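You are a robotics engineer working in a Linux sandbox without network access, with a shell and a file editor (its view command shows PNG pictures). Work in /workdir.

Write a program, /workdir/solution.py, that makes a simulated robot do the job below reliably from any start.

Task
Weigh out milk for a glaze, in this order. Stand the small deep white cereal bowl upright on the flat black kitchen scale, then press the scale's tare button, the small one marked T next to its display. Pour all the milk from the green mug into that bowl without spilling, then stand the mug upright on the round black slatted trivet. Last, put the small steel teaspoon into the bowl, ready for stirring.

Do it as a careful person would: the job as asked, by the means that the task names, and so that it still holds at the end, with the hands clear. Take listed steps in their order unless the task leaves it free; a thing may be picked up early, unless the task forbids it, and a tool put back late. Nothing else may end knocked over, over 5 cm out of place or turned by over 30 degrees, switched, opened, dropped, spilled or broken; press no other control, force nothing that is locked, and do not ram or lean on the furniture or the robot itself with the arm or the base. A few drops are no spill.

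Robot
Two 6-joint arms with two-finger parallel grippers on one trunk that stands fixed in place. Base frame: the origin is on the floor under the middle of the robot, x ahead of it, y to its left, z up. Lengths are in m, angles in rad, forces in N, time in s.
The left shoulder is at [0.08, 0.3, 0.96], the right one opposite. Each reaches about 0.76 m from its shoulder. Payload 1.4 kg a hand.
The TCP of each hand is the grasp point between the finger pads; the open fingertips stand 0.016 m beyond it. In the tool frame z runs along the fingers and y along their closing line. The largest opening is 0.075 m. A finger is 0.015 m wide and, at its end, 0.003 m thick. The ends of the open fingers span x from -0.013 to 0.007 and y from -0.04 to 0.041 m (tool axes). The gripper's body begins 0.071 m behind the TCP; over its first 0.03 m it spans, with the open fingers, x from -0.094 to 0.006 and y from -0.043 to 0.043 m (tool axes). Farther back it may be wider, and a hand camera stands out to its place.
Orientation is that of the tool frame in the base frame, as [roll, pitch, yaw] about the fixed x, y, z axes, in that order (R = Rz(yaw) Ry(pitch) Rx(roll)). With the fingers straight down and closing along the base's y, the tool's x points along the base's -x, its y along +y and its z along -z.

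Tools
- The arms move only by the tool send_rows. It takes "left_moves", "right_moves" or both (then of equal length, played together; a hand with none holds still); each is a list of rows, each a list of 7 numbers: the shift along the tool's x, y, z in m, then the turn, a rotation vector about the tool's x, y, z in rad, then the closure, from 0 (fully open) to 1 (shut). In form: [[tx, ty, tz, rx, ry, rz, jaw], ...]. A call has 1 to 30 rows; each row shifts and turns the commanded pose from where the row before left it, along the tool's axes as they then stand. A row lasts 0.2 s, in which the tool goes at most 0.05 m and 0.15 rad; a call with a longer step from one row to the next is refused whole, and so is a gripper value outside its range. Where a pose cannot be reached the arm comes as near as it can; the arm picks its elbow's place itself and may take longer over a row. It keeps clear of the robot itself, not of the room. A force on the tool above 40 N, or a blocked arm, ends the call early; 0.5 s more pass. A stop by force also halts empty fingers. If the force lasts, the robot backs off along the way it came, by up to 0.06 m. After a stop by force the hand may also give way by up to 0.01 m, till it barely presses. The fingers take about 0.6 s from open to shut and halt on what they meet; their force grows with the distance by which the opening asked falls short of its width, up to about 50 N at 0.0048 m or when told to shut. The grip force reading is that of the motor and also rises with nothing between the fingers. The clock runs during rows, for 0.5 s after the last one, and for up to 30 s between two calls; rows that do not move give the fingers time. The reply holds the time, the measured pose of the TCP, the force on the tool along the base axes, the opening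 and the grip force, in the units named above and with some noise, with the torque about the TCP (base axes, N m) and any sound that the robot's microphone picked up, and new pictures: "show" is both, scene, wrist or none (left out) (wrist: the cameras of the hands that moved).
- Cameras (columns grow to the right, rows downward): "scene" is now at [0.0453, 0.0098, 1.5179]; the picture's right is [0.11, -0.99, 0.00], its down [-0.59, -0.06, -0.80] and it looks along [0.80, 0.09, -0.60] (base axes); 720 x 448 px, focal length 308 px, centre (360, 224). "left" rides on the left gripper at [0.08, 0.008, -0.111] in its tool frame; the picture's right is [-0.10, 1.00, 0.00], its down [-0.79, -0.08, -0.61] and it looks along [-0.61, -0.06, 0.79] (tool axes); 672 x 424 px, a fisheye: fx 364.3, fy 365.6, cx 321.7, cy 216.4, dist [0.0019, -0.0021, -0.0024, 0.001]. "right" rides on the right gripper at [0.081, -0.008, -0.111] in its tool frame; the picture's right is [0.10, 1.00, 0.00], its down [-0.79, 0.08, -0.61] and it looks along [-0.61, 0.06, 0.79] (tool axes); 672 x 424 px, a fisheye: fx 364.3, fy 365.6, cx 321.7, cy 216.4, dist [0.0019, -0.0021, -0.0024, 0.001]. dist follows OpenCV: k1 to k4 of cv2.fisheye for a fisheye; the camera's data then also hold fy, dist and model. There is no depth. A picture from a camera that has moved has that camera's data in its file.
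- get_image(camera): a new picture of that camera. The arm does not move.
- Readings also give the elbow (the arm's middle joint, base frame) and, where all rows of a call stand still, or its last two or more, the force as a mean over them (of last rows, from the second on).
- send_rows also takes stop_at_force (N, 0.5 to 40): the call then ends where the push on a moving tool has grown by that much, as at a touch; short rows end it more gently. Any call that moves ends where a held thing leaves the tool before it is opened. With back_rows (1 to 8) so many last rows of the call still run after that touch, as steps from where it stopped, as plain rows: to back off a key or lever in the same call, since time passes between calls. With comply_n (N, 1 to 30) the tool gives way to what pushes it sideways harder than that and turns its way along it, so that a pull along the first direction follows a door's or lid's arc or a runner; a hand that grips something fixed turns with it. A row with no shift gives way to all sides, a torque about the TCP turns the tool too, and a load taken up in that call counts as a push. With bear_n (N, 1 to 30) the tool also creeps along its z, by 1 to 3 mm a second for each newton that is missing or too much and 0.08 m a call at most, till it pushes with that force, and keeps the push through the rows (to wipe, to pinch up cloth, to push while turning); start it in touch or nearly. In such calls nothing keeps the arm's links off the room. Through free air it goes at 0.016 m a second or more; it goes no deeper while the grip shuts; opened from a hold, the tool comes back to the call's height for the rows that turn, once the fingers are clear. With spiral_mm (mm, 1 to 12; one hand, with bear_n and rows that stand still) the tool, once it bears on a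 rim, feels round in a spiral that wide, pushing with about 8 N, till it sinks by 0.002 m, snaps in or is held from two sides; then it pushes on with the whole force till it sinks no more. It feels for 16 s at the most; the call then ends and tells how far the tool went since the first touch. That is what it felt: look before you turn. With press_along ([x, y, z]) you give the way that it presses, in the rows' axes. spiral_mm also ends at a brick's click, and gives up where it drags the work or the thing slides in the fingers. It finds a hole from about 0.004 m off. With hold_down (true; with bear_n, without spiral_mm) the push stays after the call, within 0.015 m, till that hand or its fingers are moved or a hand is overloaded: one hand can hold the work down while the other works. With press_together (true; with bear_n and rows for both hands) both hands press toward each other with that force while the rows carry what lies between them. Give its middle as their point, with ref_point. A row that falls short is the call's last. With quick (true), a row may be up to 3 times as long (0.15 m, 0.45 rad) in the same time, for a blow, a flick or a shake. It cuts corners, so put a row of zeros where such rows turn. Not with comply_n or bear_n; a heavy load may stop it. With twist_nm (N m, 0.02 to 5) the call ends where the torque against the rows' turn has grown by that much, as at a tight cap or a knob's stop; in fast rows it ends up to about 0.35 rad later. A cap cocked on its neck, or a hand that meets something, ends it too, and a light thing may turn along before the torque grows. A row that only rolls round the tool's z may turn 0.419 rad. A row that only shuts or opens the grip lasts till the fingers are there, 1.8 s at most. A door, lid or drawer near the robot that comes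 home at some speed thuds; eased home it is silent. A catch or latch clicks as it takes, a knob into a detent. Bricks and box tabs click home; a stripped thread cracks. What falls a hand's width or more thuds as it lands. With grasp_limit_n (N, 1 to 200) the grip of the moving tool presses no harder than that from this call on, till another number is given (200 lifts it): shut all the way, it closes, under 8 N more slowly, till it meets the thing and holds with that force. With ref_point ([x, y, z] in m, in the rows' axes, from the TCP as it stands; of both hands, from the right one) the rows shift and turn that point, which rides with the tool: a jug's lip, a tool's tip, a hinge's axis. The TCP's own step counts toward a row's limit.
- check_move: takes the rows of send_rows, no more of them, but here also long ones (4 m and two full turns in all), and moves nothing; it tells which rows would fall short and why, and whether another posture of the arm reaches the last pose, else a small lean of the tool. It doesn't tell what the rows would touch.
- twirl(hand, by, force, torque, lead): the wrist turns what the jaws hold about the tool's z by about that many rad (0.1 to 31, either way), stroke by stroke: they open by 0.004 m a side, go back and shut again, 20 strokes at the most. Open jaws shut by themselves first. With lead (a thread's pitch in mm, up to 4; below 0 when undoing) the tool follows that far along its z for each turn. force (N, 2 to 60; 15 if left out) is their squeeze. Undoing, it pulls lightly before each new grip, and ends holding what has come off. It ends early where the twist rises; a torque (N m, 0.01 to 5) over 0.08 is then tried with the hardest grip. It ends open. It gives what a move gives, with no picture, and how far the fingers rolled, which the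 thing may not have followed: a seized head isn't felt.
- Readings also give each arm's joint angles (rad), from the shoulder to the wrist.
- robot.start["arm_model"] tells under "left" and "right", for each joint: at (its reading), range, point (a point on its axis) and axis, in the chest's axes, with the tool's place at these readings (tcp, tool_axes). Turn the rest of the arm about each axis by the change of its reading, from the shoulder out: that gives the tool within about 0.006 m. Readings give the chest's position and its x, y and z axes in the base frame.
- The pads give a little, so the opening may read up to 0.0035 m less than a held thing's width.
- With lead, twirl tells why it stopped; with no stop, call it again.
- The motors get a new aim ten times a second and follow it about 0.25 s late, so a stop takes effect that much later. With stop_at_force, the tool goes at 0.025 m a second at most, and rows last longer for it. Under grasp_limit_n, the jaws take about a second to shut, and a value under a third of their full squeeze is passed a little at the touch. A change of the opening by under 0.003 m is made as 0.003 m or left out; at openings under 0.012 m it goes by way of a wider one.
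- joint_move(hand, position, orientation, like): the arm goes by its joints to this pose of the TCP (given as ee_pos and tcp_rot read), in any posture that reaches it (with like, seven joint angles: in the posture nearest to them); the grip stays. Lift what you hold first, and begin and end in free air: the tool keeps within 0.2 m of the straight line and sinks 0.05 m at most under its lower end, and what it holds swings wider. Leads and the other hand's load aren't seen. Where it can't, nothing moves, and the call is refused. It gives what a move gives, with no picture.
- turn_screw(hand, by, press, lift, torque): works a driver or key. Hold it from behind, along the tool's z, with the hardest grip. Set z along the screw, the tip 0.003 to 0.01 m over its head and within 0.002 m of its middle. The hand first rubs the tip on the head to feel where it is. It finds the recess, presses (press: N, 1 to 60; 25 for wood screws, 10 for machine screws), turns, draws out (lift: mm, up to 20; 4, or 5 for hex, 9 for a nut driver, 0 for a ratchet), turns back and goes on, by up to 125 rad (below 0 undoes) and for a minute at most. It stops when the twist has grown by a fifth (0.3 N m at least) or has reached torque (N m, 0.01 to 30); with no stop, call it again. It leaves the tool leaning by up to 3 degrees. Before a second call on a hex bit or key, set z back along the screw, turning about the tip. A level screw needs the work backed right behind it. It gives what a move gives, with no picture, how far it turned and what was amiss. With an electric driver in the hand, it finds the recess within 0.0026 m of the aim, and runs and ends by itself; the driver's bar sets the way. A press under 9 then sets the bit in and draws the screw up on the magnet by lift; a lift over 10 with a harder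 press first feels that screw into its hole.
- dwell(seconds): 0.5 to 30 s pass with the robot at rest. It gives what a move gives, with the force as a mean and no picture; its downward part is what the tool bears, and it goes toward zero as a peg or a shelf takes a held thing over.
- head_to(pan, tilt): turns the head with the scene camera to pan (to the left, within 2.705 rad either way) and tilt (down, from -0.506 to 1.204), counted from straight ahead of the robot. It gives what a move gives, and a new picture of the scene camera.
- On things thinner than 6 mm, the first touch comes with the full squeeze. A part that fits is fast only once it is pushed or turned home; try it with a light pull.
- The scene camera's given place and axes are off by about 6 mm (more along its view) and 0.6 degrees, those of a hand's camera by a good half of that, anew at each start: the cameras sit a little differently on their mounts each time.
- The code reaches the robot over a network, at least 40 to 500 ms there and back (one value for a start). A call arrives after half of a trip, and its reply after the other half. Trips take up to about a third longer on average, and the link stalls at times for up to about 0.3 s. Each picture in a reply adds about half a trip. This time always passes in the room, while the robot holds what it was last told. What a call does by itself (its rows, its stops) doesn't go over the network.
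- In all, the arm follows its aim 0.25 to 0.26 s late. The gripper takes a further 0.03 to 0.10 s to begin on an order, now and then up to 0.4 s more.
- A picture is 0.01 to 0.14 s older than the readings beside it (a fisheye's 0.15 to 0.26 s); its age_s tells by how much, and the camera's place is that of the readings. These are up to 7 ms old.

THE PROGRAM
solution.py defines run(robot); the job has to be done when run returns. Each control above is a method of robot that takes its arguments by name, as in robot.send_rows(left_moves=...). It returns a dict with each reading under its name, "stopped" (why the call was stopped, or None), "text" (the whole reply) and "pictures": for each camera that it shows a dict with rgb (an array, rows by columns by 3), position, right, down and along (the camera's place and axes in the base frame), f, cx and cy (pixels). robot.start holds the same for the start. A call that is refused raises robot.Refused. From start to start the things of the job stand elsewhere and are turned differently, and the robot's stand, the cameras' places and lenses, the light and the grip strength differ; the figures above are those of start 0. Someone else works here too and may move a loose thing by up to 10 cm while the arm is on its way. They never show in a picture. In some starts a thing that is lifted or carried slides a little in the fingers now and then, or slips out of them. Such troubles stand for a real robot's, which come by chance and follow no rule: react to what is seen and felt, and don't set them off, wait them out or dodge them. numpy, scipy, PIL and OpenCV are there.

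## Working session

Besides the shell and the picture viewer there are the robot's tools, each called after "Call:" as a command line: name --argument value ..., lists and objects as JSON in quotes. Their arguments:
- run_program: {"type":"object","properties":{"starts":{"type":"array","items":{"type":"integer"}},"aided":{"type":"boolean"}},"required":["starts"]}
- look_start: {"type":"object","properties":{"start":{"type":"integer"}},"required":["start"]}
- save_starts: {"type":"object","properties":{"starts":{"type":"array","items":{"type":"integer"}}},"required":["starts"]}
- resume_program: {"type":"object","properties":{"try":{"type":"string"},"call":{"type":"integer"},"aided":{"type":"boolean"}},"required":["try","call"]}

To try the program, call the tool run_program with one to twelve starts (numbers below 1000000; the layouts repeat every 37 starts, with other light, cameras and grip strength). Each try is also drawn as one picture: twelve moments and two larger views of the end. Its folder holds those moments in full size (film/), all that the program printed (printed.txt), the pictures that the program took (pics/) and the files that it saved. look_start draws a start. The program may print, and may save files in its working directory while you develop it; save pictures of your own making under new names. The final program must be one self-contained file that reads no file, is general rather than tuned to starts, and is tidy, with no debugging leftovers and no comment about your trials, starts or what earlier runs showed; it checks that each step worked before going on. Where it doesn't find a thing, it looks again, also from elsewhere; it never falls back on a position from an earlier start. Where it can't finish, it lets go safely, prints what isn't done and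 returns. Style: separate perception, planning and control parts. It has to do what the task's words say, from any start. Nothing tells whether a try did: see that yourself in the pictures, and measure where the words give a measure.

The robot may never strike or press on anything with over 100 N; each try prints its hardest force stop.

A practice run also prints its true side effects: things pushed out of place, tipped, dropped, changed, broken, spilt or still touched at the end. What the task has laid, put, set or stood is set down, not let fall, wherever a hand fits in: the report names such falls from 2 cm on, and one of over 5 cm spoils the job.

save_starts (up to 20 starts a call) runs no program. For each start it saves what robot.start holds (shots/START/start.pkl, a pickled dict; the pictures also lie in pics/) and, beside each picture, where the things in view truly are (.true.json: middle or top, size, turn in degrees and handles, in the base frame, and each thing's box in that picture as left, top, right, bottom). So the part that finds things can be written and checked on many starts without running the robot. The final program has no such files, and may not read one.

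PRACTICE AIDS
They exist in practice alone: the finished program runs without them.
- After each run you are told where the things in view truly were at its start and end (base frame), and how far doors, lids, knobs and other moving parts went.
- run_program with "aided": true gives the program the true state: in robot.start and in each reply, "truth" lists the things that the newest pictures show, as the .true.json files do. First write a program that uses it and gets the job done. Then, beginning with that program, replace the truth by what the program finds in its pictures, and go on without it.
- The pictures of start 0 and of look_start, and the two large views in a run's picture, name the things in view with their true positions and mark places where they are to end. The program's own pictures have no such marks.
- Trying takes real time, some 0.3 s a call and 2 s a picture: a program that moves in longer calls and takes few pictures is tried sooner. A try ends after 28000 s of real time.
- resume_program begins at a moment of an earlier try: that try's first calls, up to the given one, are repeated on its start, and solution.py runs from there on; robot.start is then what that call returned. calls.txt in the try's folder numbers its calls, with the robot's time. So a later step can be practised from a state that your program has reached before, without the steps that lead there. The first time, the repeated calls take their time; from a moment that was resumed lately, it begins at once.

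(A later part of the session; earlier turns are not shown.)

```bash
cd /workdir; cat src/c_find.py; cat dev/build.sh; cat dev/hooks.py 2>/dev/null; ls dev
```

```text
SPOON_BOWL_AT = 0.047
SPOON_REACH = 0.73
SPOON_SCORE = 0.15


def spoon_scores(belief, picture, places, yaws):
    """For each pose, how much a spoon's shape stands out from the table round it, as steel or as a
    dark line. Shapes that run on beyond the spoon's ends count less."""
    gap = max(0.003, 2.5 / picture.camera.pixels_per_metre(places.mean(0)))
    x = np.linspace(-0.066, 0.066, 23)
    half, z = np.interp(x, SPOON[:, 0], SPOON[:, 1]), np.interp(x, SPOON[:, 0], SPOON[:, 2])
    lines = [np.column_stack([x, y, z]) for y in (-half - gap, -0.6 * half, 0 * half, 0.6 * half, half + gap)]
    ends = [SPOON[end] * [1, 0, 1] + [sign * (gap + extra), 0, 0]
            for sign, end in ((-1, 0), (1, -1)) for extra in (0.002, 0.008, 0.016)]
    shape, beyond = placed(np.vstack(lines), places, yaws), placed(np.array(ends), places, yaws)
    ridge, overrun = -0.1, 0.0
    for kind in ("steel", "dark"):
        across, seen = (array.reshape(len(places), 5, -1) for array in picture.values(kind, shape))
        flanks = across[:, [0, 4]]
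        ridge = np.clip(across[:, 1:4] - flanks.max(1, keepdims=True), ridge, 0.3)
        table = np.median(flanks, axis=(1, 2))[:, None]
        overrun = np.clip(picture.values(kind, beyond)[0] - table - 0.08, overrun, 0.3)
    ridge = ridge.mean(1) * seen.all(1)
    overrun *= belief.gaps(beyond, ["table", "spoon"]) > 0.012
    return 0.5 * (ridge[:, x < 0.026].mean(1) + ridge[:, x > 0.026].mean(1)) - 0.7 * overrun.mean(1)


def find_spoon(belief, picture, region):
    """The pose of the teaspoon within a region, or None. Patches of steel suggest where its bowl is;
    those on other things, or far beyond the arm's reach, do not count."""
    grid = table_grid(region, 0.003)
    steel, seen = picture.values("steel", grid + 0.01 * UP)
    patches = (cv2.GaussianBlur(steel, (0, 0), 2.5) - cv2.GaussianBlur(steel, (0, 0), 7)) * seen
    peaks = (patches == cv2.dilate(patches, np.ones((7, 7)))) & (patches > 0.03)
    centres = grid[peaks][np.argsort(-patches[peaks])]
    centres = centres[belief.unhidden(centres + 0.01 * UP, picture.camera.pose.p, OUTLINED)]

    def best_near(guess, step, yaw_step, yaw_count):
        _, centre, yaw = guess
        steps = np.array(list(product(range(-2, 3), range(-2, 3), range(-yaw_count, yaw_count + 1))))
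        yaws, centres = yaw + yaw_step * steps[:, 2], centre + step * steps * [1, 1, 0]
        places = centres - SPOON_BOWL_AT * np.column_stack([np.cos(yaws), np.sin(yaws), 0 * yaws])
        scores = spoon_scores(belief, picture, places, yaws) - (places[:, 0] > SPOON_REACH)
        k = np.argmax(scores)
        return scores[k], centres[k], yaws[k]

    guesses = [best_near((0.0, centre, 0.0), 0.004, rad(4), 45) for centre in centres[:40]]
    guesses = [best_near(best_near(guess, 0.002, rad(1.5), 4), 0.0007, rad(0.5), 3)
               for guess in sorted(guesses, key=lambda guess: -guess[0])[:4]]
    score, centre, yaw = max(guesses, key=lambda guess: guess[0], default=(0.0, None, None))
    return upright(centre - SPOON_BOWL_AT * heading(yaw), yaw) if score > SPOON_SCORE else None


def steel_in_bowl(belief, picture):
    """The share of the white bowl's mouth through which something thin and dark shows."""
    steps = np.arange(-0.062, 0.0621, 0.001)
    grid = np.stack(np.meshgrid(steps, steps, [BOWL_H]), axis=-1)[:, :, 0]
    values, seen = picture.values("bright", belief.thing("bowl") @ grid)
    inside = seen & (np.hypot(grid[..., 0], grid[..., 1]) < 0.058)
    strokes = cv2.morphologyEx(np.where(inside, values, values.min()), cv2.MORPH_BLACKHAT, np.ones((25, 25), np.uint8))
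    return float(np.sum(inside & (strokes > 0.15)) / max(inside.sum(), 1))


HANDLE_YAWS = rad(np.arange(-180, 180, 2))


def handle_votes(belief, picture):
    """For each way that the mug may face, how well the picture shows a handle there: as green
    where it would stand out from the mug, and as a lighter band where it would lie before it."""
    mug, eye = belief.thing("mug"), picture.camera.pose.p
    points = mug @ placed(spread(MUG_HANDLE, 14, closed=False), np.zeros((1, 3)), HANDLE_YAWS - mug.yaw)
    glaze, seen = picture.values("glaze", points)
    stands_out = seen & belief.unhidden(points, eye, ("mug", "bowl"), behind=0.12)
    before = seen & ~stands_out & belief.unhidden(points, eye, ("mug", "bowl")) & (points[..., 2] > mug.p[2] + 0.05)
    aside = 0.011 * unit(np.cross(UP, mug.p - eye))
    left, middle, right = (picture.values("bright", points + k * aside)[0] for k in (-1, 0, 1))
    band = np.clip((middle - np.maximum(left, right)) / 0.1, -0.3, 1) * (glaze > 0)
    return (np.clip(glaze / 0.12, -1, 1) * stands_out + (band - 0.2) * before).sum(1)


def handle_yaw(votes):
    """The way that the mug faces, by the votes of its pictures, or None if they do not tell."""
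    weights = np.exp(0.5 * (votes - votes.max()))
    mean = weights @ np.exp(1j * HANDLE_YAWS) / weights.sum()
    return float(np.angle(mean)) if votes.max() > -2 and abs(mean) > 0.99 else None


def display_width(belief, picture):
    """The share of the scale's display that its text spans, or None if the display is not in plain view."""
    xs, ys = np.linspace(-0.45, 0.45, 91), np.linspace(-0.33, 0.33, 16)
    grid = np.stack(np.meshgrid(xs * DISPLAY_W, ys * DISPLAY_D, [0.0]), axis=-1)[:, :, 0]
    points = belief.thing("scale") @ (grid + DISPLAY_AT)
    values, seen = picture.values("bright", points)
    seen &= belief.unhidden(points, picture.camera.pose.p, ("mug", "bowl"))
    strokes = cv2.morphologyEx(values, cv2.MORPH_BLACKHAT, np.ones((1, 17), np.uint8))
    ink = np.sort(strokes, axis=0)[-2]
    width = float(np.ptp(xs[ink >= 0.35 * ink.max()]))
    return width if seen.all() and ink.max() > 0.12 and width > 0.38 else None
#!/bin/bash
# usage: build.sh ['python config line']
cd /workdir; bash dev/mk.sh; python - "$1" <<'P'
import sys
open('solution.py','w').write(open('dev/sol.py').read()+open('dev/hooks.py').read().replace('#CONFIG',sys.argv[1]))
P
python -m py_compile solution.py && python -m pyflakes dev/sol.py 2>/dev/null; true


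# ---------------- development hooks ----------------
import pickle, time, functools, traceback, os
NM={'scale':'kitchen scale','bowl':'cereal bowl','mug':'mug','trivet':'trivet','spoon':'teaspoon'}
import builtins
TRACE=[]
def print(*a):
    l=' '.join(map(str,a)); TRACE.append(l)
    if l.startswith(('Setback','Not done','Traceback')): builtins.print(f'[{REC.n}]',l)
def tpose(t):
    a=rad(t['yaw']); c=np.array([*t['centre'][:2],t['foot_top_z'][0]])
    return upright(c-(0.019*heading(a) if t['name']=='mug' else 0),a)
def mm(v): return (np.asarray(v)*1000).round(1).tolist()
def dg(v): return np.degrees(v).round(1).tolist()
def pack(r):
    r=dict(r); r['pictures']={c:{**p,'rgb':cv2.imencode('.png',p['rgb'])[1]} for c,p in r.get('pictures',{}).items()}; return r
class Rec:
    def __init__(s,robot,base=0): s._r=robot; s.base=base; s.start=robot.start; s.Refused=robot.Refused; s.log=[('start',{},pack(robot.start))]; s.truth={t['name']:t for t in robot.start.get('truth') or []}; s.fresh=s.truth; s.t=0
    @property
    def n(s): return s.base+len(s.log)-1
    def __getattr__(s,n):
        def f(**k):
            try: r=getattr(s._r,n)(**k)
            except s.Refused as e:
                s.log.append(('refused',k,{'text':str(e)})); raise
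            s.log.append((n,k,pack(r))); s.fresh={t['name']:t for t in r.get('truth') or []}; s.truth.update(s.fresh); s.t=r.get('t',s.t)
            for l in r['text'].split('\n'):
                if not l.startswith(('t:','left_','right_','chest','head','left joints','right joints')) and n not in('get_image','head_to'): print(f'      #{s.n}>',l[:160])
            return r
        return f
    def save(s): pickle.dump(s.log,open('log.pkl','wb'))
REC=None; DEPTH=[0]; OVER=True
def say(*a): print(f'[{REC.n:3d} {REC.t:5.0f}]'+' '*DEPTH[0],*a)
def show(v):
    if isinstance(v,Arm): return v.side
    if isinstance(v,Pose): return f'{mm(v.p)}'
    if callable(v): return 'f'
    if isinstance(v,np.ndarray): return str(v.round(3).tolist())
    return str(v)
def trace(cls,name,after=None):
    f=getattr(cls,name)
    @functools.wraps(f)
    def g(self,*a,**k):
        say(name,*map(show,a)); DEPTH[0]+=1
        try:
            r=f(self,*a,**k)
            if after: say('->',after(self,r,*a))
            return r
        finally: DEPTH[0]-=1
    setattr(cls,name,g)
def errs(B):
    o=[]
    for n in NM:
        t=REC.fresh.get(NM[n])
        if B.knows(n) and t:
            P=B.thing(n)
            if n in B.carrier:
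                c=P@{'bowl':[0,0,.034],'mug':[.019,0,.0475],'spoon':[0,0,.007]}[n]; o.append(f'{n}* {mm(c-t["centre"])} tilt {dg(P.tilt)}')
            else:
                T=tpose(t); o.append(f'{n} {mm((P.p-T.p)[:2])}'+(f' {dg(wrap(P.yaw-T.yaw))}' if n in('scale','mug','spoon') else ''))
    return ' '.join(o)
def overlay(B,pic):
    if not OVER: return
    im=pic.rgb[...,::-1].astype(np.uint8).copy(); im[pic.free<.5]=im[pic.free<.5]//4*3
    pts=[]
    for n in OUTLINED:
        if B.knows(n): pts+=[o.seen(pic.camera,P)[0] for o,P in B.curves(pic,n)]
    if B.knows('spoon'): pts.append(pic.camera.project(B.thing('spoon')@(SPOON*[1,0,1])))
    if B.knows('mug'): pts.append(pic.camera.project(B.thing('mug')@MUG_HANDLE))
    if pic.source!='scene': pts+=[o.seen(pic.camera,P)[0][::2] for o,P in B.curves(pic,'fingers')]
    for u in np.vstack(pts) if pts else []: cv2.circle(im,tuple(np.round(np.clip(u,-1e4,1e4)).astype(int).tolist()),1,(0,0,255),-1)
    cv2.putText(im,f'{REC.n} {pic.source}',(5,18),0,.6,(255,255,0),2)
    cv2.imwrite(f'ov_{REC.n:03d}.jpg',im,[1,90])
_update=Belief.update
def update(self,pic):
    h=self.hand(pic.source) if pic.source!='scene' else None
    s=_update(self,pic); overlay(self,pic)
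    say(pic.source,{k:round(float(v),2) for k,v in s.items() if v is not None},*(['hand',mm(self.hand(pic.source).p-h.p),dg(norm(h.twist_to(self.hand(pic.source))[:3]))] if h else []),'|',errs(self))
    return s
Belief.update=update
_locate=Belief.locate
def locate(self,pic,name,region):
    r=_locate(self,pic,name,region); overlay(self,pic)
    x=''
    if r: P=self.thing(name); x=f'{mm(P.p)} {dg(P.yaw)} '+('%.2f'%(spoon_scores(self,pic,P.p[None],np.array([P.yaw]))[0] if name=='spoon' else self.support(pic,name)))
    say('locate',name,r,x,'|',errs(self) if r else ''); return r
Belief.locate=locate
def spy(name,fmt):
    f=globals()[name]
    def g(*a,**k):
        t0=time.process_time(); r=f(*a,**k); x=fmt(r,*a)
        if x is not None: say(name,x,'(%.1fs)'%(time.process_time()-t0))
        return r
    globals()[name]=g
pit=lambda P:dg(np.arcsin(-P.R[2,2]))
spy('steel_in_bowl',lambda r,*a:str(r))
spy('display_width',lambda r,*a:str(r))
spy('handle_yaw',lambda r,v:f'{r and dg(r)} max {v.max():.1f} at {dg(HANDLE_YAWS[np.argmax(v)])}')
spy('plan_bowl_grasp',lambda r,*a:f'pitch {pit(r)}')
spy('plan_press',lambda r,*a:f'{r[0]} pitch {pit(r[1])}')
spy('plan_mug_turn',lambda r,p,*a:f'pitch {pit(r[0])} at {mm(r[0].p)} turn {dg(wrap(r[1].yaw-p.belief.thing("mug").yaw))} move {mm(r[1].p-p.belief.thing("mug").p)}')
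spy('plan_set_down',lambda r,p,n,s:f'pitch {pit(r)} lean {dg((r@p.belief.in_hand(n)).tilt)} slide {mm(p.belief.slide(n))}')
spy('plan_spoon_grasp',lambda r,p:f'pitch {pit(r)} near finger up {dg(np.arcsin((lambda y:-np.sign(y[0])*y[2])((p.belief.thing("spoon")@r).R[:,1])))} lean {dg(np.arcsin(r.R[2,0]))}')
spy('plan_spoon_rest',lambda r,p:f'pitch {pit(r)} slope {dg(np.arcsin(-(r@p.belief.in_hand("spoon")).R[2,0]))}')
for n in ['survey','view','find_handle','set_down','withdraw','turn_mug','take_mug','take_spoon','recover','put_all_back','put_all_down']: trace(Job,n)
trace(Job,'reach_for',lambda s,r,arm,name,grasp,o:f'pitch {pit(grasp)} off {mm((s.belief.thing(name)@grasp).inverse()@arm.pose.p)} {dg(norm(arm.pose.twist_to(s.belief.thing(name)@grasp)[:3]))}')
_lift=Job.lift
def lift(self,arm,name,w,**k):
    if name=='spoon':
        P=self.belief.thing('spoon'); t=REC.truth.get('teaspoon')
        say('tip in spoon frame',mm(P.inverse()@(arm.pose@[0.002,0,0.0175])),'force',self.link.reply['left_wrist_force'],t and t['tilt'])
    _lift(self,arm,name,w,**k)
    t=REC.truth.get(NM[name]); say('true',t and (t['tilt'],t['foot_top_z'][0]))
Job.lift=lift
trace(Job,'lift',lambda s,r,arm,*a:f'opening {mm(arm.opening)} weight {arm.weight:.1f}')
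_follow=Arm.follow
def follow(self,*a,**k):
    _follow(self,*a,**k); e=self.aimed.twist_to(self.pose)
    if norm(e[3:])>.008: say('lag',self.side,mm(e[3:]),dg(read_joints(self.link.reply,self.side)-self.aim),'lead',dg(self.lead+self.bias))
Arm.follow=follow
_grip=Arm.grip
def grip(self,o,force=200):
    _grip(self,o,force)
    if o<.07 and abs(self.opening-o)>.002: say('grip',mm(o),'->',mm(self.opening))
Arm.grip=grip
STEPS=['begin','stand_bowl','press_tare','pour_milk','stand_mug','lay_spoon']
def checkpoint(self,n):
    B=self.belief
    st=dict(mean=B.mean,cov=B.cov,anchor={k:(v.p,v.R) for k,v in B.anchor.items()},carrier=B.carrier,last=B.last_joints,reply={k:v for k,v in self.link.reply.items() if k!='pictures'},
        job={k:v for k,v in self.__dict__.items() if isinstance(v,(int,float,bool,str))},taken={k:(v.p,v.R) for k,v in self.taken_from.items()},
        arms=[{k:((v.p,v.R) if isinstance(v,Pose) else v) for k,v in a.__dict__.items() if k not in('link','belief','plan','kinematics')} for a in self.arms])
    pickle.dump(st,open(f'ck_{REC.n:03d}_{n}.pkl','wb')); say('=====',n); self.step_name=n
for n in STEPS:
    def mk(n):
        f=getattr(Job,n)
        def g(self):
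            checkpoint(self,n); return f(self)
        setattr(Job,n,g)
    mk(n)
_take_mug=Job.take_mug
def take_mug(self):
    _take_mug(self); checkpoint(self,self.step_name)
Job.take_mug=take_mug
_Pour=Pour.__init__
def pinit(self,*a):
    t0=time.process_time(); _Pour(self,*a); say('Pour margin',mm(self.margin),'short',self.short,'lip',dg(self.lip),'ways',dg(self.ways),'(%.1fs)'%(time.process_time()-t0))
Pour.__init__=pinit
RESUME=None; UNTIL=None
#CONFIG
class Until(Exception): pass
def run(robot):
    global REC
    t0=time.process_time()
    if RESUME:
        st=pickle.load(open(RESUME,'rb')); nm=os.path.basename(RESUME)[:-4].split('_',2); REC=Rec(robot,int(nm[1])); REC.start={**st['reply'],**robot.start}
        job=Job(REC); B=job.belief; B.mean,B.cov,B.carrier,B.last_joints=st['mean'],st['cov'],st['carrier'],st['last']; B.anchor={k:Pose(*v) for k,v in st['anchor'].items()}
        job.__dict__.update(st['job']); job.taken_from={k:Pose(*v) for k,v in st['taken'].items()}
        for a,d in zip(job.arms,st['arms']): a.__dict__.update({k:(Pose(*v) if k=='command' else v) for k,v in d.items()})
        for n in STEPS[:STEPS.index(nm[2])]: setattr(job,n,lambda:None)
    else:
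        REC=Rec(robot); job=Job(REC)
    if UNTIL:
        for n in STEPS[STEPS.index(UNTIL)+1:]: setattr(job,n,lambda:None)
    try: job.do()
    except Exception: print(traceback.format_exc())
    finally: REC.save()
    say('cpu %.0f'%(time.process_time()-t0)); open('trace.txt','w').write('\n'.join(TRACE)+'\n'); builtins.print(TRACE[-1])
__pycache__
ba.py
build.sh
calib.py
calls.py
ck.py
ed.py
errm.py
exp.py
fing.py
h.py
harn.py
hold.py
hooks.py
kin.py
lay.py
mk.sh
mont.py
ortho.py
p_block.py
p_spoon.py
p_strength.py
p_touch.py
p_wall.py
pics.py
pourtest.py
pr.sh
showcmd.py
sol.py
sol_old.py
solution_018.py
solution_028.py
spoonshape.py
src_018
src_028
src_036
src_041
src_046
src_old
t_age.py
t_bias.py
t_block.py
t_block2.py
t_cam.py
t_disp.py
t_fing.py
t_first.py
t_g.py
t_gain.py
t_gain2.py
t_gain3.py
t_gain4.py
t_gain5.py
t_gain6.py
t_gain7.py
t_hand.py
t_in.py
t_j.py
t_j2.py
t_lag.py
t_lean.py
t_mugs.py
t_plan.py
t_plan6.py
t_pour.py
t_q4.py
t_q4b.py
t_rest.py
t_rim.py
t_scene.py
t_slide.py
t_sp0.py
t_sp2.py
t_sp3.py
t_sp4.py
t_spg.py
t_spg2.py
t_spoon.py
t_spv.py
t_stops.py
t_view.py
tab.py
vis.py
x.py
```

```bash
cd /workdir; cat dev/t_j.py; cat dev/lay.py; cat dev/t_plan.py; cat dev/t_spg2.py; head -c 5000 runs/048_start62/trace.txt
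```

```text
from harn import *
import sys,glob
L=pickle.load(open(glob.glob(f'/workdir/runs/{sys.argv[1]}*')[0]+'/log.pkl','rb')); side=sys.argv[2]
K=Kinematics(L[0][2],side); print('straight',dg(K.straight),dg(K.limits).tolist(),K.upper,K.fore,K.link,K.wrist,K.base,K.offset)
cmd=read_pose(L[0][2],side)
for i,(n,k,r) in enumerate(L):
    if n=='joint_move' and k['hand']==side: cmd=Pose(k['position'],Rotation.from_euler('xyz',k['orientation']).as_matrix())
    for row in k.get(side+'_moves',[]): cmd=cmd@Pose(row[:3],turn(row[3:6]))
    if int(sys.argv[3])<=i<=int(sys.argv[4]) and n=='send_rows' and side+'_moves' in k:
        q,s=K.solve(cmd); print(i,len(k[side+'_moves']),r['t'],'cmd',dg(q),'slack',mm(s),'read-cmd',dg(read_joints(r,side)-q),mm(read_pose(r,side).p-cmd.p),r[side+'_wrist_force'],r['stopped'] and 'STOP')
    if r.get('stopped'): cmd=read_pose(r,side)
from harn import *
import json
class Fake:
    Refused=ValueError
    def __init__(s,st): s.start=st
def truth(k):
    d=json.load(open(f'/workdir/shots/{k}/pics/000_scene.true.json'))['things']; return {t['name']:t for t in d}
def start(k): return pickle.load(open(f'/workdir/shots/{k}/start.pkl','rb'))
def world(k):
    T=truth(k); B=Belief(Link(Fake(start(k))))
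    for n in NM:
        if NM[n] in T: B.put(n,tpose(T[NM[n]]))
    return B,T
from lay import *
import sys,time
for k in map(int,sys.argv[1:]) if sys.argv[1:] else range(37):
    B,T=world(k); L,R=Planner('left',B),Planner('right',B); t0=time.time(); o=[k]
    try:
        spot=bowl_spot(B); g=plan_bowl_grasp(L,spot); o+=['bowl pitch',int(np.degrees(np.arcsin(-g.R[2,2])))]
        B.put('bowl',upright(spot)); p=plan_press([L,R]); o+=[p[0],int(1e3*[L,R][p[0]=='right'].clearance(B.thing('scale')@p[1],hand_spheres(0),['scale','table']))]
        pos=[Pour(R,tool_at(np.array([.058,0,.052]),np.pi,rad(a)).inverse()) for a in (10,27,35)]; o+=['r',round(R.kinematics.distance(spot),3),*[f'{mm(po.margin):.0f}/{po.short*1e3:.0f}/{dg(po.lip):.0f}' for po in pos]]
        for i in range(6):
            m=B.thing('mug'); g=plan_handle_grasp(R,m)
            if g: o+=['HANDLE',int(round(np.degrees(wrap(azimuth(g.R[:,2])-np.pi)))),int(round(np.degrees(np.arcsin(-g.R[2,2]))))]; break
            pin,goal=plan_mug_turn(R); o+=['T(%d/%d,%d,%d)'%(round(np.degrees(np.arcsin(-pin.R[2,2]))),round(1000*(pin@[.003,0,.017])@heading(azimuth(pin.R[:,2]))),round(np.degrees(wrap(goal.yaw-m.yaw))),1000*norm(goal.p-m.p))]; B.put('mug',goal)
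        B.put('mug',B.thing('trivet').shifted(.018*UP))
        g=plan_spoon_grasp(L); o+=['sp',dg(g.R[2,1])]
        B.forget('spoon'); B.anchor['spoon']=g.inverse(); B.carrier['spoon']='left'
        r=B.thing('bowl')@plan_spoon_rest(L); s=r@g.inverse(); o+=['slope',dg(np.arcsin(-s.R[2,0]))]
    except Setback as e: o+=['FAIL',str(e)]
    print(*o,'%.0fs'%(time.time()-t0),flush=True)
from lay import *
import sys
for k in range(37):
  o=[k]
  for off in (0,3,6.5):
    B,T=world(k); L,R=Planner('left',B),Planner('right',B); B.mean[B.block['left'].start+3]=rad(off)
    spot=bowl_spot(B); B.put('bowl',upright(spot)); B.put('mug',B.thing('trivet').shifted(.018*UP))
    try:
        g=plan_spoon_grasp(L); P=B.thing('spoon')@g; y=P.R[:,1]
        o+=['| up',dg(np.arcsin(-np.sign(y[0])*y[2])),'lean',dg(np.arcsin(g.R[2,0])),'q4',dg(L.joints(P)[0][3]),len(spoon_outlooks(L))]
        B.forget('spoon'); B.anchor['spoon']=g.inverse(); B.carrier['spoon']='left'
        r=B.thing('bowl')@plan_spoon_rest(L); s=r@g.inverse(); o+=['slope',dg(np.arcsin(-s.R[2,0]))]
    except Setback as e: o+=[e]
  print(*o,flush=True)
[  0     0] ===== begin
[  4     6] ===== stand_bowl
[  4     6] survey scale trivet bowl mug spoon
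[  5     7]  scene {} | 
[  5     7]  locate scale True [675.7, 111.8, 880.0] -90.6 0.84 | scale [-4.3, -0.2] -0.6
[  5     7]  locate trivet True [618.1, -219.4, 880.0] 158.7 0.98 | scale [-5.9, 1.6] -0.6 trivet [-14.9, 5.6]
[  5     7]  locate bowl True [697.2, 331.8, 880.0] -153.1 0.98 | scale [-8.2, -0.3] -0.6 bowl [-3.8, -1.2] trivet [-14.6, 3.9]
[  5     7]  locate mug True [575.3, -65.3, 880.0] 172.8 0.76 | scale [-8.5, -0.2] -0.6 bowl [-4.2, -1.1] mug [-8.7, 2.5] 73.8 trivet [-14.7, 3.8]
[  5     7]  locate spoon True [522.0, 156.9, 880.0] -83.0 0.28 | scale [-8.5, -0.2] -0.6 bowl [-4.2, -1.1] mug [-8.7, 2.5] 73.8 trivet [-14.7, 3.8] spoon [-7.0, 1.9] -1.0
[  5     7] view left scale 60
[  8    16]  left {'scale': 1.0, 'bowl': 1.0, 'mug': 0.9} hand [-2.6, 8.1, -19.5] 7.8 | scale [3.5, -4.4] -1.1 bowl [9.7, -4.2] mug [-0.6, -1.8] 73.8 trivet [-7.6, -0.6] spoon [-7.0, 1.9] -1.0
[  8    16] view left bowl 65 -15 -50
[ 12    21]  left {'scale': 1.0, 'bowl': 0.05} hand [0.1, -3.4, 1.3] 0.2 | scale [2.4, -3.5] -1.0 bowl [-17.9, -85.2] mug [-1.4, -1.0] 73.8 trivet [-8.1, 0.2] spoon [-7.0, 1.9] -1.0
[ 12    21]  locate bowl True [734.8, 413.7, 880.0] -153.1 1.00 | scale [1.9, -3.0] -0.7 bowl [7.8, -1.3] mug [-1.0, -1.0] 73.8 trivet [-7.0, 0.3] spoon [-7.0, 1.9] -1.0
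Setback: the bowl is not where it was.
[ 12    21] recover
[ 13    22]  withdraw left
[ 17    30]  survey
[ 18    31]   scene {'scale': 0.85, 'trivet': 0.98, 'bowl': 0.91, 'mug': 0.74} | scale [1.5, -2.8] -0.6 bowl [7.0, -1.7] mug [-1.0, -0.9] 73.8 trivet [-7.0, 0.4] spoon [-7.0, 1.9] -1.0
[ 18    31] ===== stand_bowl
[ 18    31] survey scale trivet bowl mug spoon
[ 19    32]  scene {'scale': 0.84, 'trivet': 0.98, 'bowl': 0.95, 'mug': 0.75} | scale [1.3, -2.7] -0.6 bowl [6.5, -2.0] mug [-1.1, -0.7] 73.8 trivet [-7.0, 0.4] spoon [-7.0, 1.9] -1.0
[ 19    32]  locate spoon True [530.5, 155.3, 880.0] -83.0 0.27 | scale [1.3, -2.7] -0.6 bowl [6.5, -2.0] mug [-1.1, -0.7] 73.8 trivet [-7.0, 0.4] spoon [1.5, 0.3] -1.0
[ 19    32] view left scale 60
[ 22    37]  left {'scale': 1.0, 'bowl': 1.0, 'mug': 0.9} hand [-0.4, -0.0, 0.6] 0.1 | scale [1.9, -2.8] -0.6 bowl [7.0, -1.6] mug [-0.8, -1.0] 73.8 trivet [-6.7, 0.2] spoon [1.5, 0.3] -1.0
[ 22    37] view left bowl 65 -15 -50
[ 25    42]  left {'bowl': 1.0} hand [0.4, -2.8, -0.4] 0.3 | scale [1.0, -2.3] -0.3 bowl [3.8, -1.1] mug [-0.7, -1.0] 73.8 trivet [-5.5, 0.4] spoon [1.5, 0.3] -1.0
[ 25    42] plan_bowl_grasp pitch 49.4 (0.0s)
[ 25    42] reach_for left bowl [56.7, -38.5, 57.0] 0.036
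[ 27    46]  lag left [1.3, -0.5, 9.5] [-0.0, -1.7, 1.8, -1.6, -0.1, 0.1] lead [0.2, 0.8, -0.6, 0.5, 0.3, 0.3]
      #29> stops so far: 1, the hardest at 40 N
      #29> stopped in row 3 (left hand): the force on the tool passed its limit at 40 N (the readings are from after the stop); the commanded pose is now the measured one
Setback: send_rows was stopped: stopped in row 3 (left hand): the force on the tool passed its limit at 40 N (the readings are from after the stop); the commanded pose is now the measured one.
[ 29    49] recover
      #30> stops so far: 1, the hardest at 40 N
[ 30    50]  withdraw left
      #31> stops so far: 2, the hardest at 40 N
      #31> stopped in row 5 (left hand): the force on the tool passed its limit at 40 N (the readings are from after the stop); the commanded pose is now the measured one
Setback: send_rows was stopped: stopped in row 5 (left hand): the force on the tool passed its limit at 40 N (the readings are from after the stop); the commanded pose is now the measured one.
[ 31    52] recover
      #32> stops so far: 2, the hardest at 40 N
[ 32    53]  withdraw left
      #33> stops so far: 2, the hardest at 40 N
[ 33    55]   lag left [-4.8, 1.2, 20.1] [-0.2, -2.3, -0.3, 0.7, -0.1, -0.4] lead [0.2, -0.8, 0.6, 0.5, 0.3, 0.3]
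      #34> stops so far: 2, the hardest at 40 N
[ 34    58]   lag left [-5.4, -2.1, 6.4] [-1.2, -2.5, 0.6, -0.0, -1.5, -0.4] lead [-0.2, -0.8, 0.6, 0.5, -0.3, -0.3]
      #35> stops so far: 2, the hardest at 40 N
      #36> stops so far: 2, the hardest at 40 N
      #37> stops so far: 2, the hardest at 40 N
[ 37    62]  withdraw right
      #38> stops so far: 2, the hardest at 40 N
      #39> stops so far: 2, the hardest at 40 N
      #40> stops so far: 2, the hardest at 40 N
      #41> stops so far: 2, the hardest at 40 N
[ 41    68]  survey
[ 42    69]   scene {'scale': 0.84, 'trivet': 0.98, 'bowl': 0.95, 'mug': 0.75} | scale [0.9, -2.3] -0.3 bowl [3.7, -1.2] mug [-0.7, -0.9] 73.8 trivet [-5.6, 0.4] spoon [1.5, 0.3] -1.0
[ 42    69] ===== stand_bowl
[ 42    69] survey scale trivet bowl mug spoon
[ 43    70]  scene {'scale': 0.84, 'trivet': 0.98, 'bowl': 0.95, 'mug': 0.74} | scale [0.8, -2.3] -0.3 bowl [3.7, -1.4] mug [-0.8, -0.9] 73.8 trivet [-5.8, 0.4] spoon [1.5, 0.3] -1.0
[ 43    70]  locate spoon True [529.8, 154.6, 880.0] -82.5 0.28 | scale [0.8, -2.3] -0.
```

```bash
cd /workdir/dev; OMP_NUM_THREADS=1 python t_j.py 048_start62 left 20 75; grep -v "stops so far" ../runs/048_start62/trace.txt | cut -c1-220 | sed -n 40,110p
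```

```text
straight 13.8 [[-148.0, 173.0], [-88.0, 118.0], [2.0, 175.0], [-88.0, 88.0], [2.0, 178.0], [-118.0, 118.0]] 0.2639921400345094 0.2522320360303187 0.07400139000000003 [-0.0440278   0.         -0.16637698] [0.0598 0.3    0.9599] 0.020000249998437525
20 15 36.2 cmd [18.2 38.9 54.2 41.7 91.2 -3.1] slack 31.8 read-cmd [-0.  -1.1  1.2 -0.2  0.1 -0.1] [-2.7  1.8  2.5] [-13.2, 5.0, -3.5] None
23 11 40.7 cmd [-19.5  43.4  47.8  44.3  73.9  26.8] slack 22.6 read-cmd [ 0.3 -0.8  0.7 -0.5  0.4 -0.5] [ 0.1 -2.3  3. ] [-12.5, -4.3, -5.0] None
26 2 43.5 cmd [-19.5  43.4  47.8  44.3  73.9  26.8] slack 22.6 read-cmd [ 0.3 -0.6  0.5 -0.4  0.4 -0.1] [ 0.2 -2.4  3.7] [-3.5, -1.9, -0.8] None
27 9 46.0 cmd [ -5.3  54.5  29.1  62.6 121.2  68.4] slack 4.6 read-cmd [-0.2 -2.5  2.5 -2.1 -0.5 -0.2] [ 0.8  0.2 14.7] [-12.3, 0.6, -2.9] None
28 3 47.2 cmd [ -5.1  55.5  28.3  63.3 121.3  67.8] slack 4.1 read-cmd [-0.3 -0.9  2.7 -1.5 -0.3  0.1] [-1.1  1.5 -4.9] [12.1, 1.3, 4.8] None
29 3 49.0 cmd [ -5.   53.6  28.1  63.4 120.7  67.8] slack 4.0 read-cmd [-0.4 -0.   5.2 -0.8  0.3  0.2] [ -8.5   3.2 -29.4] [12.7, 2.3, 2.9] STOP
30 2 50.1 cmd [ -5.3  53.7  33.1  62.6 121.   68. ] slack 7.3 read-cmd [ 0.1  0.3 -1.1 -0.3  0.   0. ] [3.8 0.2 5.2] [9.7, 0.2, 2.8] None
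31 10 51.7 cmd [ -2.6  41.2  45.4  60.5 122.3  71. ] slack 19.6 read-cmd [ -1.9  12.8 -14.2   7.2  -1.1  -2.2] [ 13.1  16.3 -49.3] [15.4, 0.6, 4.2] STOP
32 2 52.7 cmd [ -4.4  54.5  30.3  68.2 121.2  68.8] slack 5.4 read-cmd [-0.1 -0.4  0.8 -0.3 -0.1 -0.1] [-0.5  0.1 -0.5] [9.0, -0.1, 0.3] None
33 10 55.4 cmd [ -1.8  38.3  49.2  61.9 122.4  72. ] slack 24.5 read-cmd [-0.4 -1.5 -0.9  0.2 -0.5 -0.7] [-1.   2.  18.3] [7.1, 0.8, 3.6] None
34 12 58.4 cmd [-25.7 -20.5 102.8  63.5  85.7 -12.3] slack 147.9 read-cmd [-1.  -1.7 -0.1 -0.5 -1.2 -0.1] [-1.5  0.4  8.7] [1.9, 0.7, 3.3] None
36 2 60.7 cmd [-25.7 -20.5 102.8  63.5  85.7 -12.3] slack 147.9 read-cmd [-0.1 -0.5  0.3 -0.4 -0.1  0.1] [ 0.3 -0.   0.7] [-1.8, -0.2, -1.1] None
44 15 74.2 cmd [18.4 38.9 54.3 41.5 91.  -3.3] slack 32.0 read-cmd [-0.1 -0.5  0.   0.3  0.  -0.2] [-0.8  2.3  3.9] [-6.8, 2.7, -2.3] None
47 11 78.6 cmd [-19.8  42.7  49.1  43.7  73.5  26.3] slack 24.3 read-cmd [ 0.2 -0.7  0.   0.4  0.4 -0.2] [-1.1 -1.8  5.7] [-6.1, -2.8, -2.3] None
50 2 81.7 cmd [-19.8  42.7  49.1  43.7  73.5  26.3] slack 24.3 read-cmd [ 0.2 -0.3 -0.7  0.6  0.4 -0.3] [ 0.1 -1.2  6.3] [-3.5, -1.7, -0.8] None
51 18 86.0 cmd [-14.5  45.8  36.   62.3  58.5 -77.9] slack 9.7 read-cmd [-0.2 -1.   0.6 -0.4  0.5  0.3] [-1.7  3.1  5.9] [-3.0, -1.0, -0.4] None
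52 3 87.3 cmd [-14.2  54.3  29.1  62.9  58.5 -77.8] slack 4.6 read-cmd [-0.2 -1.4  1.  -1.1  0.4  0. ] [0.5 3.8 9.8] [-12.1, -3.8, -3.3] None
54 2 90.1 cmd [-14.5  54.3  33.7  62.6  58.9 -77.7] slack 7.8 read-cmd [-0.   0.5 -0.1  0.1  0.  -0.1] [ 0.   0.3 -5.2] [13.5, 4.9, 3.1] None
55 10 92.7 cmd [-17.2  41.9  46.1  60.4  57.6 -80.8] slack 20.3 read-cmd [ 0.5  0.8 -1.   1.7  0.3  0.3] [-1.8 -3.9 -5.3] [13.0, 5.4, 4.7] None
56 14 96.2 cmd [-26.  -20.4 102.7  63.5  86.3 -11.7] slack 147.8 read-cmd [ 0.1 -0.7 -1.2  0.2 -0.4 -0.2] [ 1.  -1.2  9.8] [3.4, 2.2, 4.5] None
58 2 98.3 cmd [-26.  -20.4 102.7  63.5  86.3 -11.7] slack 147.8 read-cmd [ 0.2 -0.4  0.2 -0.1  0.2  0. ] [-0.2 -0.8  0.5] [-0.5, 0.0, -1.6] None
66 15 111.9 cmd [18.1 39.  54.3 41.5 91.  -3.4] slack 31.9 read-cmd [-0.3 -1.2  1.4 -0.6 -0.2 -0.2] [-1.5  3.3  3.9] [-7.9, 3.5, -3.0] None
69 11 116.3 cmd [-19.9  42.6  49.3  43.6  73.4  26.2] slack 24.6 read-cmd [ 0.  -0.6 -0.   0.1  0.1 -0.5] [-0.7  0.4  5.8] [-1.1, -1.0, 0.2] None
72 2 119.2 cmd [-19.9  42.6  49.3  43.6  73.4  26.2] slack 24.6 read-cmd [ 0.  -0.6  0.3 -0.   0.2 -0.3] [-0.8  0.1  3.4] [1.8, 1.4, 1.3] None
73 18 123.5 cmd [-14.5  45.7  36.1  62.2  58.5 -77.9] slack 9.8 read-cmd [-0.2  0.   0.2 -0.6  0.5  0.5] [ 1.2  3.8 -0.8] [4.1, 1.0, 2.3] None
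74 3 124.7 cmd [-14.2  54.3  29.1  62.9  58.5 -77.8] slack 4.6 read-cmd [-0.1 -2.4  2.6 -2.5  0.3  0.2] [ 1.6  1.9 12.4] [-12.6, -3.1, -4.9] None
75 3 126.1 cmd [-14.2  54.9  28.7  63.7  59.1 -77.3] slack 4.4 read-cmd [-0.1  1.4  3.4  0.8 -0.3 -0.4] [ -9.7  -2.8 -35. ] [-2.4, 0.1, -2.3] STOP
[ 34    58]   lag left [-5.4, -2.1, 6.4] [-1.2, -2.5, 0.6, -0.0, -1.5, -0.4] lead [-0.2, -0.8, 0.6, 0.5, -0.3, -0.3]
[ 37    62]  withdraw right
[ 41    68]  survey
[ 42    69]   scene {'scale': 0.84, 'trivet': 0.98, 'bowl': 0.95, 'mug': 0.75} | scale [0.9, -2.3] -0.3 bowl [3.7, -1.2] mug [-0.7, -0.9] 73.8 trivet [-5.6, 0.4] spoon [1.5, 0.3] -1.0
[ 42    69] ===== stand_bowl
[ 42    69] survey scale trivet bowl mug spoon
[ 43    70]  scene {'scale': 0.84, 'trivet': 0.98, 'bowl': 0.95, 'mug': 0.74} | scale [0.8, -2.3] -0.3 bowl [3.7, -1.4] mug [-0.8, -0.9] 73.8 trivet [-5.8, 0.4] spoon [1.5, 0.3] -1.0
[ 43    70]  locate spoon True [529.8, 154.6, 880.0] -82.5 0.28 | scale [0.8, -2.3] -0.3 bowl [3.7, -1.4] mug [-0.8, -0.9] 73.8 trivet [-5.8, 0.4] spoon [0.8, -0.4] -0.5
[ 43    70] view left scale 60
[ 46    75]  left {'scale': 1.0, 'bowl': 1.0, 'mug': 0.92} hand [-0.5, 0.2, 0.4] 0.1 | scale [1.1, -2.4] -0.3 bowl [3.8, -1.3] mug [-0.5, -1.1] 73.8 trivet [-5.4, 0.2] spoon [0.8, -0.4] -0.5
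[ 46    75] view left bowl 65 -15 -50
[ 49    80]  left {'bowl': 0.98} hand [0.3, -0.8, -0.4] 0.0 | scale [1.0, -2.2] -0.2 bowl [3.2, -1.0] mug [-0.5, -1.0] 73.8 trivet [-5.1, 0.4] spoon [0.8, -0.4] -0.5
[ 49    80] plan_bowl_grasp pitch 49.4 (0.1s)
[ 49    80] reach_for left bowl [68.6, -0.3, 57.0] 0.036
      #53> stopped (left hand): the force on the tool passed its limit at 40 N (the readings are from after the stop); the commanded pose is now the measured one
Setback: dwell was stopped: stopped (left hand): the force on the tool passed its limit at 40 N (the readings are from after the stop); the commanded pose is now the measured one.
[ 53    89] recover
[ 54    90]  withdraw left
[ 56    96]   lag left [-3.9, -2.0, 7.8] [-0.1, -1.5, -0.6, 0.7, -0.1, 0.1] lead [-0.2, -0.8, 0.6, 0.5, 0.3, 0.3]
[ 59    99]  withdraw right
[ 63   105]  survey
[ 64   106]   scene {'scale': 0.84, 'trivet': 0.98, 'bowl': 0.95, 'mug': 0.75} | scale [0.9, -2.2] -0.2 bowl [3.1, -1.1] mug [-0.5, -1.0] 73.8 trivet [-5.2, 0.4] spoon [0.8, -0.4] -0.5
[ 64   106] ===== stand_bowl
[ 64   106] survey scale trivet bowl mug spoon
[ 65   108]  scene {'scale': 0.85, 'trivet': 0.98, 'bowl': 0.94, 'mug': 0.76} | scale [0.9, -2.2] -0.3 bowl [3.1, -1.2] mug [-0.6, -0.9] 73.8 trivet [-5.3, 0.4] spoon [0.8, -0.4] -0.5
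[ 65   108]  locate spoon True [529.7, 154.5, 880.0] -82.5 0.28 | scale [0.9, -2.2] -0.3 bowl [3.1, -1.2] mug [-0.6, -0.9] 73.8 trivet [-5.3, 0.4] spoon [0.7, -0.5] -0.5
[ 65   108] view left scale 60
[ 68   113]  left {'scale': 1.0, 'bowl': 1.0, 'mug': 0.94} hand [-0.2, 0.1, 0.7] 0.0 | scale [1.1, -2.1] -0.2 bowl [3.2, -1.1] mug [-0.3, -1.0] 73.8 trivet [-5.0, 0.4] spoon [0.7, -0.5] -0.5
[ 68   113] view left bowl 65 -15 -50
[ 71   118]  left {'bowl': 1.0} hand [0.2, -0.6, -0.6] 0.0 | scale [1.1, -1.9] -0.2 bowl [2.9, -0.9] mug [-0.2, -0.9] 73.8 trivet [-4.8, 0.5] spoon [0.7, -0.5] -0.5
[ 71   118] plan_bowl_grasp pitch 49.4 (0.0s)
[ 71   118] reach_for left bowl [68.6, -0.3, 57.0] 0.036
      #75> stopped in row 3 (left hand): the force on the tool passed its limit at 40 N (the readings are from after the stop); the commanded pose is now the measured one
Setback: send_rows was stopped: stopped in row 3 (left hand): the force on the tool passed its limit at 40 N (the readings are from after the stop); the commanded pose is now the measured one.
[ 75   126] recover
[ 76   127]  withdraw left
[ 77   130]   lag left [-3.7, -1.9, 19.4] [0.0, -2.7, 0.9, -0.1, -0.2, 0.0] lead [-0.2, -0.8, 0.6, 0.5, -0.3, -0.3]
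[ 81   136]  withdraw right
[ 85   142]  survey
[ 86   143]   scene {'scale': 0.84, 'trivet': 0.98, 'bowl': 0.95, 'mug': 0.76} | scale [1.0, -1.9] -0.2 bowl [2.9, -0.9] mug [-0.3, -0.8] 73.8 trivet [-4.9, 0.5] spoon [0.7, -0.5] -0.5
[ 86   143] put_all_back
[ 86   143] put_all_down
[ 86   143]  recover
[ 86   143]   survey
[ 87   145]    scene {'scale': 0.85, 'trivet': 0.98, 'bowl': 0.95, 'mug': 0.76} | scale [1.0, -1.9] -0.2 bowl [2.8, -1.0] mug [-0.3, -0.8] 73.8 trivet [-5.0, 0.6] spoon [0.7, -0.5] -0.5
Not done: stand the bowl on the scale; press tare; pour the milk into the bowl; stand the mug on the trivet; put the teaspoon into the bowl.
[ 87   145] cpu 8
```

```bash
cd /workdir; for f in runs/0[2-4]*/trace.txt; do if grep -q "not in the fingers\|left the\|leaves" $f; then echo "== $f"; grep -n "not in the fingers\|left the\|thud" $f | cut -c1-200 | head -6; fi; done 2>/dev/null | head -120; ls runs | wc -l
```

```text
== runs/039_start15/trace.txt
26:Setback: the spoon is not in the fingers.
52:      #50> stopped in row 12 (left hand): the held thing left the tool; the commanded pose is now the measured one
53:Setback: send_rows was stopped: stopped in row 12 (left hand): the held thing left the tool; the commanded pose is now the measured one.
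== runs/039_start31/trace.txt
26:      #25> stopped in row 9 (left hand): the held thing left the tool; the commanded pose is now the measured one
27:Setback: send_rows was stopped: stopped in row 9 (left hand): the held thing left the tool; the commanded pose is now the measured one.
== runs/041_start36/trace.txt
45:      #40> stopped in row 30 (left hand): the held thing left the tool; the commanded pose is now the measured one
46:Setback: send_rows was stopped: stopped in row 30 (left hand): the held thing left the tool; the commanded pose is now the measured one.
== runs/043_start45/trace.txt
21:      #24> stopped in row 11 (left hand): the held thing left the tool; the commanded pose is now the measured one
22:Setback: send_rows was stopped: stopped in row 11 (left hand): the held thing left the tool; the commanded pose is now the measured one.
51:      #58> stopped in row 10 (left hand): the held thing left the tool; the commanded pose is now the measured one
52:Setback: send_rows was stopped: stopped in row 10 (left hand): the held thing left the tool; the commanded pose is now the measured one.
== runs/046_start57/trace.txt
127:Setback: the spoon is not in the fingers.
== runs/046_start64/trace.txt
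122:      #139> stopped in row 7 (left hand): the held thing left the tool; the commanded pose is now the measured one
123:Setback: send_rows was stopped: stopped in row 7 (left hand): the held thing left the tool; the commanded pose is now the measured one.
== runs/048_start44/trace.txt
105:      #145> stopped in row 11 (left hand): the held thing left the tool; the commanded pose is now the measured one
106:Setback: send_rows was stopped: stopped in row 11 (left hand): the held thing left the tool; the commanded pose is now the measured one.
== runs/048_start71/trace.txt
99:      #157> stopped in row 5 (right hand): the held thing left the tool; the commanded pose is now the measured one
100:Setback: send_rows was stopped: stopped in row 5 (right hand): the held thing left the tool; the commanded pose is now the measured one.
115
```

```bash
cd /workdir; grep -v "stops so far" runs/048_start44/trace.txt | cut -c1-230 | sed -n '/lay_spoon/,$p' | head -60; ls runs/048_start44 | grep -v "^ov_"
```

```text
[132   267] ===== lay_spoon
[132   267] take_spoon
[132   267]  survey spoon bowl
[133   269]   scene {'scale': 0.78, 'trivet': 1.0, 'bowl': 0.94, 'mug': 0.62} | scale [-1.9, 4.4] 0.0 bowl [-1.0, 4.3] mug [-3.7, 5.2] -0.6 trivet [-5.7, 7.7] spoon [-6.5, 18.1] -0.5
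[133   269]   locate spoon True [520.0, 311.2, 880.0] -114.5 0.26 | scale [-1.9, 4.4] 0.0 bowl [-1.0, 4.3] mug [-3.7, 5.2] -0.6 trivet [-5.7, 7.7] spoon [-3.0, 4.2] 0.5
[133   269]  plan_spoon_grasp pitch 75.6 near finger up -8.0 lean 11.9 (0.1s)
[136   275]  left {'scale': 1.0} hand [0.1, 0.1, 0.8] 0.2 | scale [-2.1, 4.4] 0.0 bowl [-1.3, 4.3] mug [-4.0, 5.2] -0.6 trivet [-6.0, 7.7] spoon [-3.0, 4.2] 0.5
[136   275]  locate spoon True [519.2, 309.0, 880.0] -114.5 0.24 | scale [-2.1, 4.4] 0.0 bowl [-1.3, 4.3] mug [-4.0, 5.2] -0.6 trivet [-6.0, 7.7] spoon [-3.8, 2.0] 0.5
[136   275]  plan_spoon_grasp pitch 75.6 near finger up -8.0 lean 11.9 (0.1s)
[142   287]  lift left spoon 0.0
[142   287]   tip in spoon frame [11.5, 1.7, 5.9] force [-2.2, -0.8, 0.1] 0
[143   288]   grip 0.0 -> 4.5
[144   291]   lag left [1.5, 0.4, 8.3] [-0.0, -0.3, -1.5, 1.0, -0.0, 0.3] lead [-0.2, -0.9, -1.2, 0.9, -0.0, 0.3]
[144   291]   true (2, 0.92)
[144   291]   -> opening 4.5 weight 0.0
[144   291] plan_spoon_rest pitch 42.0 slope 41.2 (1.0s)
      #145> stopped in row 11 (left hand): the held thing left the tool; the commanded pose is now the measured one
Setback: send_rows was stopped: stopped in row 11 (left hand): the held thing left the tool; the commanded pose is now the measured one.
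[145   296] recover
[146   297]  withdraw left
[147   300]   lag left [-2.6, 0.7, 10.4] [-0.1, -0.7, -0.9, 0.6, -0.3, -0.4] lead [-0.2, -0.8, 0.6, 0.5, -0.3, -0.3]
[151   308]  withdraw right
[155   315]  survey
[156   316]   scene {'scale': 0.78, 'trivet': 1.0, 'bowl': 0.94, 'mug': 0.61} | scale [-2.2, 4.4] 0.0 bowl [-1.2, 4.3] mug [-4.1, 5.3] -0.6 trivet [-6.1, 7.8] spoon [-11.0, -81.8] 23.7
[156   316] ===== lay_spoon
[156   316] view left bowl 50 -20 70
[159   323]  left {'scale': 1.0, 'trivet': 0.82, 'bowl': 0.98, 'mug': 0.73} hand [1.3, 0.1, 1.7] 0.3 | scale [-2.1, 4.6] 0.0 bowl [-1.3, 4.5] mug [-3.7, 5.5] -0.6 trivet [-5.7, 7.9] spoon [-11.0, -81.8] 23.7
[159   323] steel_in_bowl 0.0 (0.0s)
[159   323] view left bowl 50 20 -70
[162   332]  left {'scale': 1.0, 'bowl': 1.0} hand [0.1, -1.5, 0.0] 0.1 | scale [-2.3, 4.7] 0.0 bowl [-1.5, 4.7] mug [-3.7, 5.6] -0.6 trivet [-5.7, 8.0] spoon [-11.0, -81.8] 23.7
[162   332] steel_in_bowl 0.0 (0.0s)
[164   338] take_spoon
[164   338]  survey spoon bowl
[165   339]   scene {'scale': 0.78, 'trivet': 1.0, 'bowl': 0.94, 'mug': 0.57} | scale [-2.3, 4.7] 0.0 bowl [-1.5, 4.7] mug [-3.7, 5.7] -0.6 trivet [-5.8, 8.1] spoon [-11.0, -81.8] 23.7
[165   339]   locate spoon True [607.3, 311.4, 880.0] -154.0 0.27 | scale [-2.3, 4.7] 0.0 bowl [-1.5, 4.7] mug [-3.7, 5.7] -0.6 trivet [-5.8, 8.1] spoon [-3.7, 4.4] -1.0
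Setback: there is no way to take the spoon.
[165   339] recover
[165   339]  survey
[166   342]   scene {'scale': 0.78, 'trivet': 1.0, 'bowl': 0.94, 'mug': 0.62} | scale [-2.3, 4.7] 0.0 bowl [-1.5, 4.7] mug [-3.8, 5.8] -0.6 trivet [-5.9, 8.2] spoon [-3.7, 4.4] -1.0
[166   342] ===== lay_spoon
[166   342] view left bowl 50 -20 70
[169   348]  left {'scale': 0.98, 'trivet': 0.77, 'bowl': 1.0, 'mug': 0.78} hand [0.7, 0.0, 1.7] 0.3 | scale [-2.2, 4.8] 0.0 bowl [-1.5, 4.8] mug [-3.6, 5.9] -0.6 trivet [-5.6, 8.2] spoon [-3.7, 4.4] -1.0
[169   348] steel_in_bowl 0.00018959143046734286 (0.0s)
[169   348] view left bowl 50 20 -70
[172   357]  left {'scale': 1.0, 'bowl': 0.97} hand [0.1, -0.7, -0.1] 0.1 | scale [-2.3, 4.9] 0.0 bowl [-1.6, 4.9] mug [-3.7, 6.0] -0.6 trivet [-5.6, 8.3] spoon [-3.7, 4.4] -1.0
[172   357] steel_in_bowl 0.0 (0.0s)
[174   363] take_spoon
[174   363]  survey spoon bowl
[175   365]   scene {'scale': 0.77, 'trivet': 1.0, 'bowl': 0.94, 'mug': 0.61} | scale [-2.3, 4.9] 0.0 bowl [-1.6, 4.9] mug [-3.7, 6.0] -0.6 trivet [-5.7, 8.3] spoon [-3.7, 4.4] -1.0
[175   365]   locate spoon True [607.0, 311.3, 880.0] -153.5 0.27 | scale [-2.3, 4.9] 0.0 bowl [-1.6, 4.9] mug [-3.7, 6.0] -0.6 trivet [-5.7, 8.3] spoon [-4.0, 4.3] -0.5
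Setback: there is no way to take the spoon.
[175   365] recover
[175   365]  survey
[176   367]   scene {'scale': 0.78, 'trivet': 1.0, 'bowl': 0.94, 'mug': 0.61} | scale [-2.3, 4.9] 0.0 bowl [-1.6, 4.9] mug [-3.7, 6.1] -0.6 trivet [-5.8, 8.4] spoon [-4.0, 4.3] -0.5
[176   367] ===== lay_spoon
[176   367] view left bowl 50 -20 70
[179   374]  left {'scale': 0.98, 'trivet': 0.92, 'bowl': 1.0, 'mug': 0.71} hand [0.4, -0.0, 1.3] 0.2 | scale [-2.3, 4.9] 0.0 bowl [-1.6, 5.0] mug [-3.6, 6.1] -0.6 trivet [-5.5, 8.4] spoon [-4.0, 4.3] -0.5
[179   374] steel_in_bowl 0.0 (0.0s)
[179   374] view left bowl 50 20 -70
[182   383]  left {'scale': 1.0, 'bowl': 1.0} hand [0.1, -0.6, -0.1] 0.1 | scale [-2.3, 5.0] 0.0 bowl [-1.7, 5.0] mug [-3.6, 6.2] -0.6 trivet [-5.5, 8.4] spoon [-4.0, 4.3] -0.5
calls.txt
ck_000_begin.pkl
ck_004_stand_bowl.pkl
ck_044_press_tare.pkl
ck_064_pour_milk.pkl
ck_088_pour_milk.pkl
ck_115_stand_mug.pkl
ck_132_lay_spoon.pkl
ck_156_lay_spoon.pkl
ck_166_lay_spoon.pkl
ck_176_lay_spoon.pkl
ck_186_lay_spoon.pkl
film
film.png
log.pkl
pics
printed.txt
solution.py
trace.txt
```

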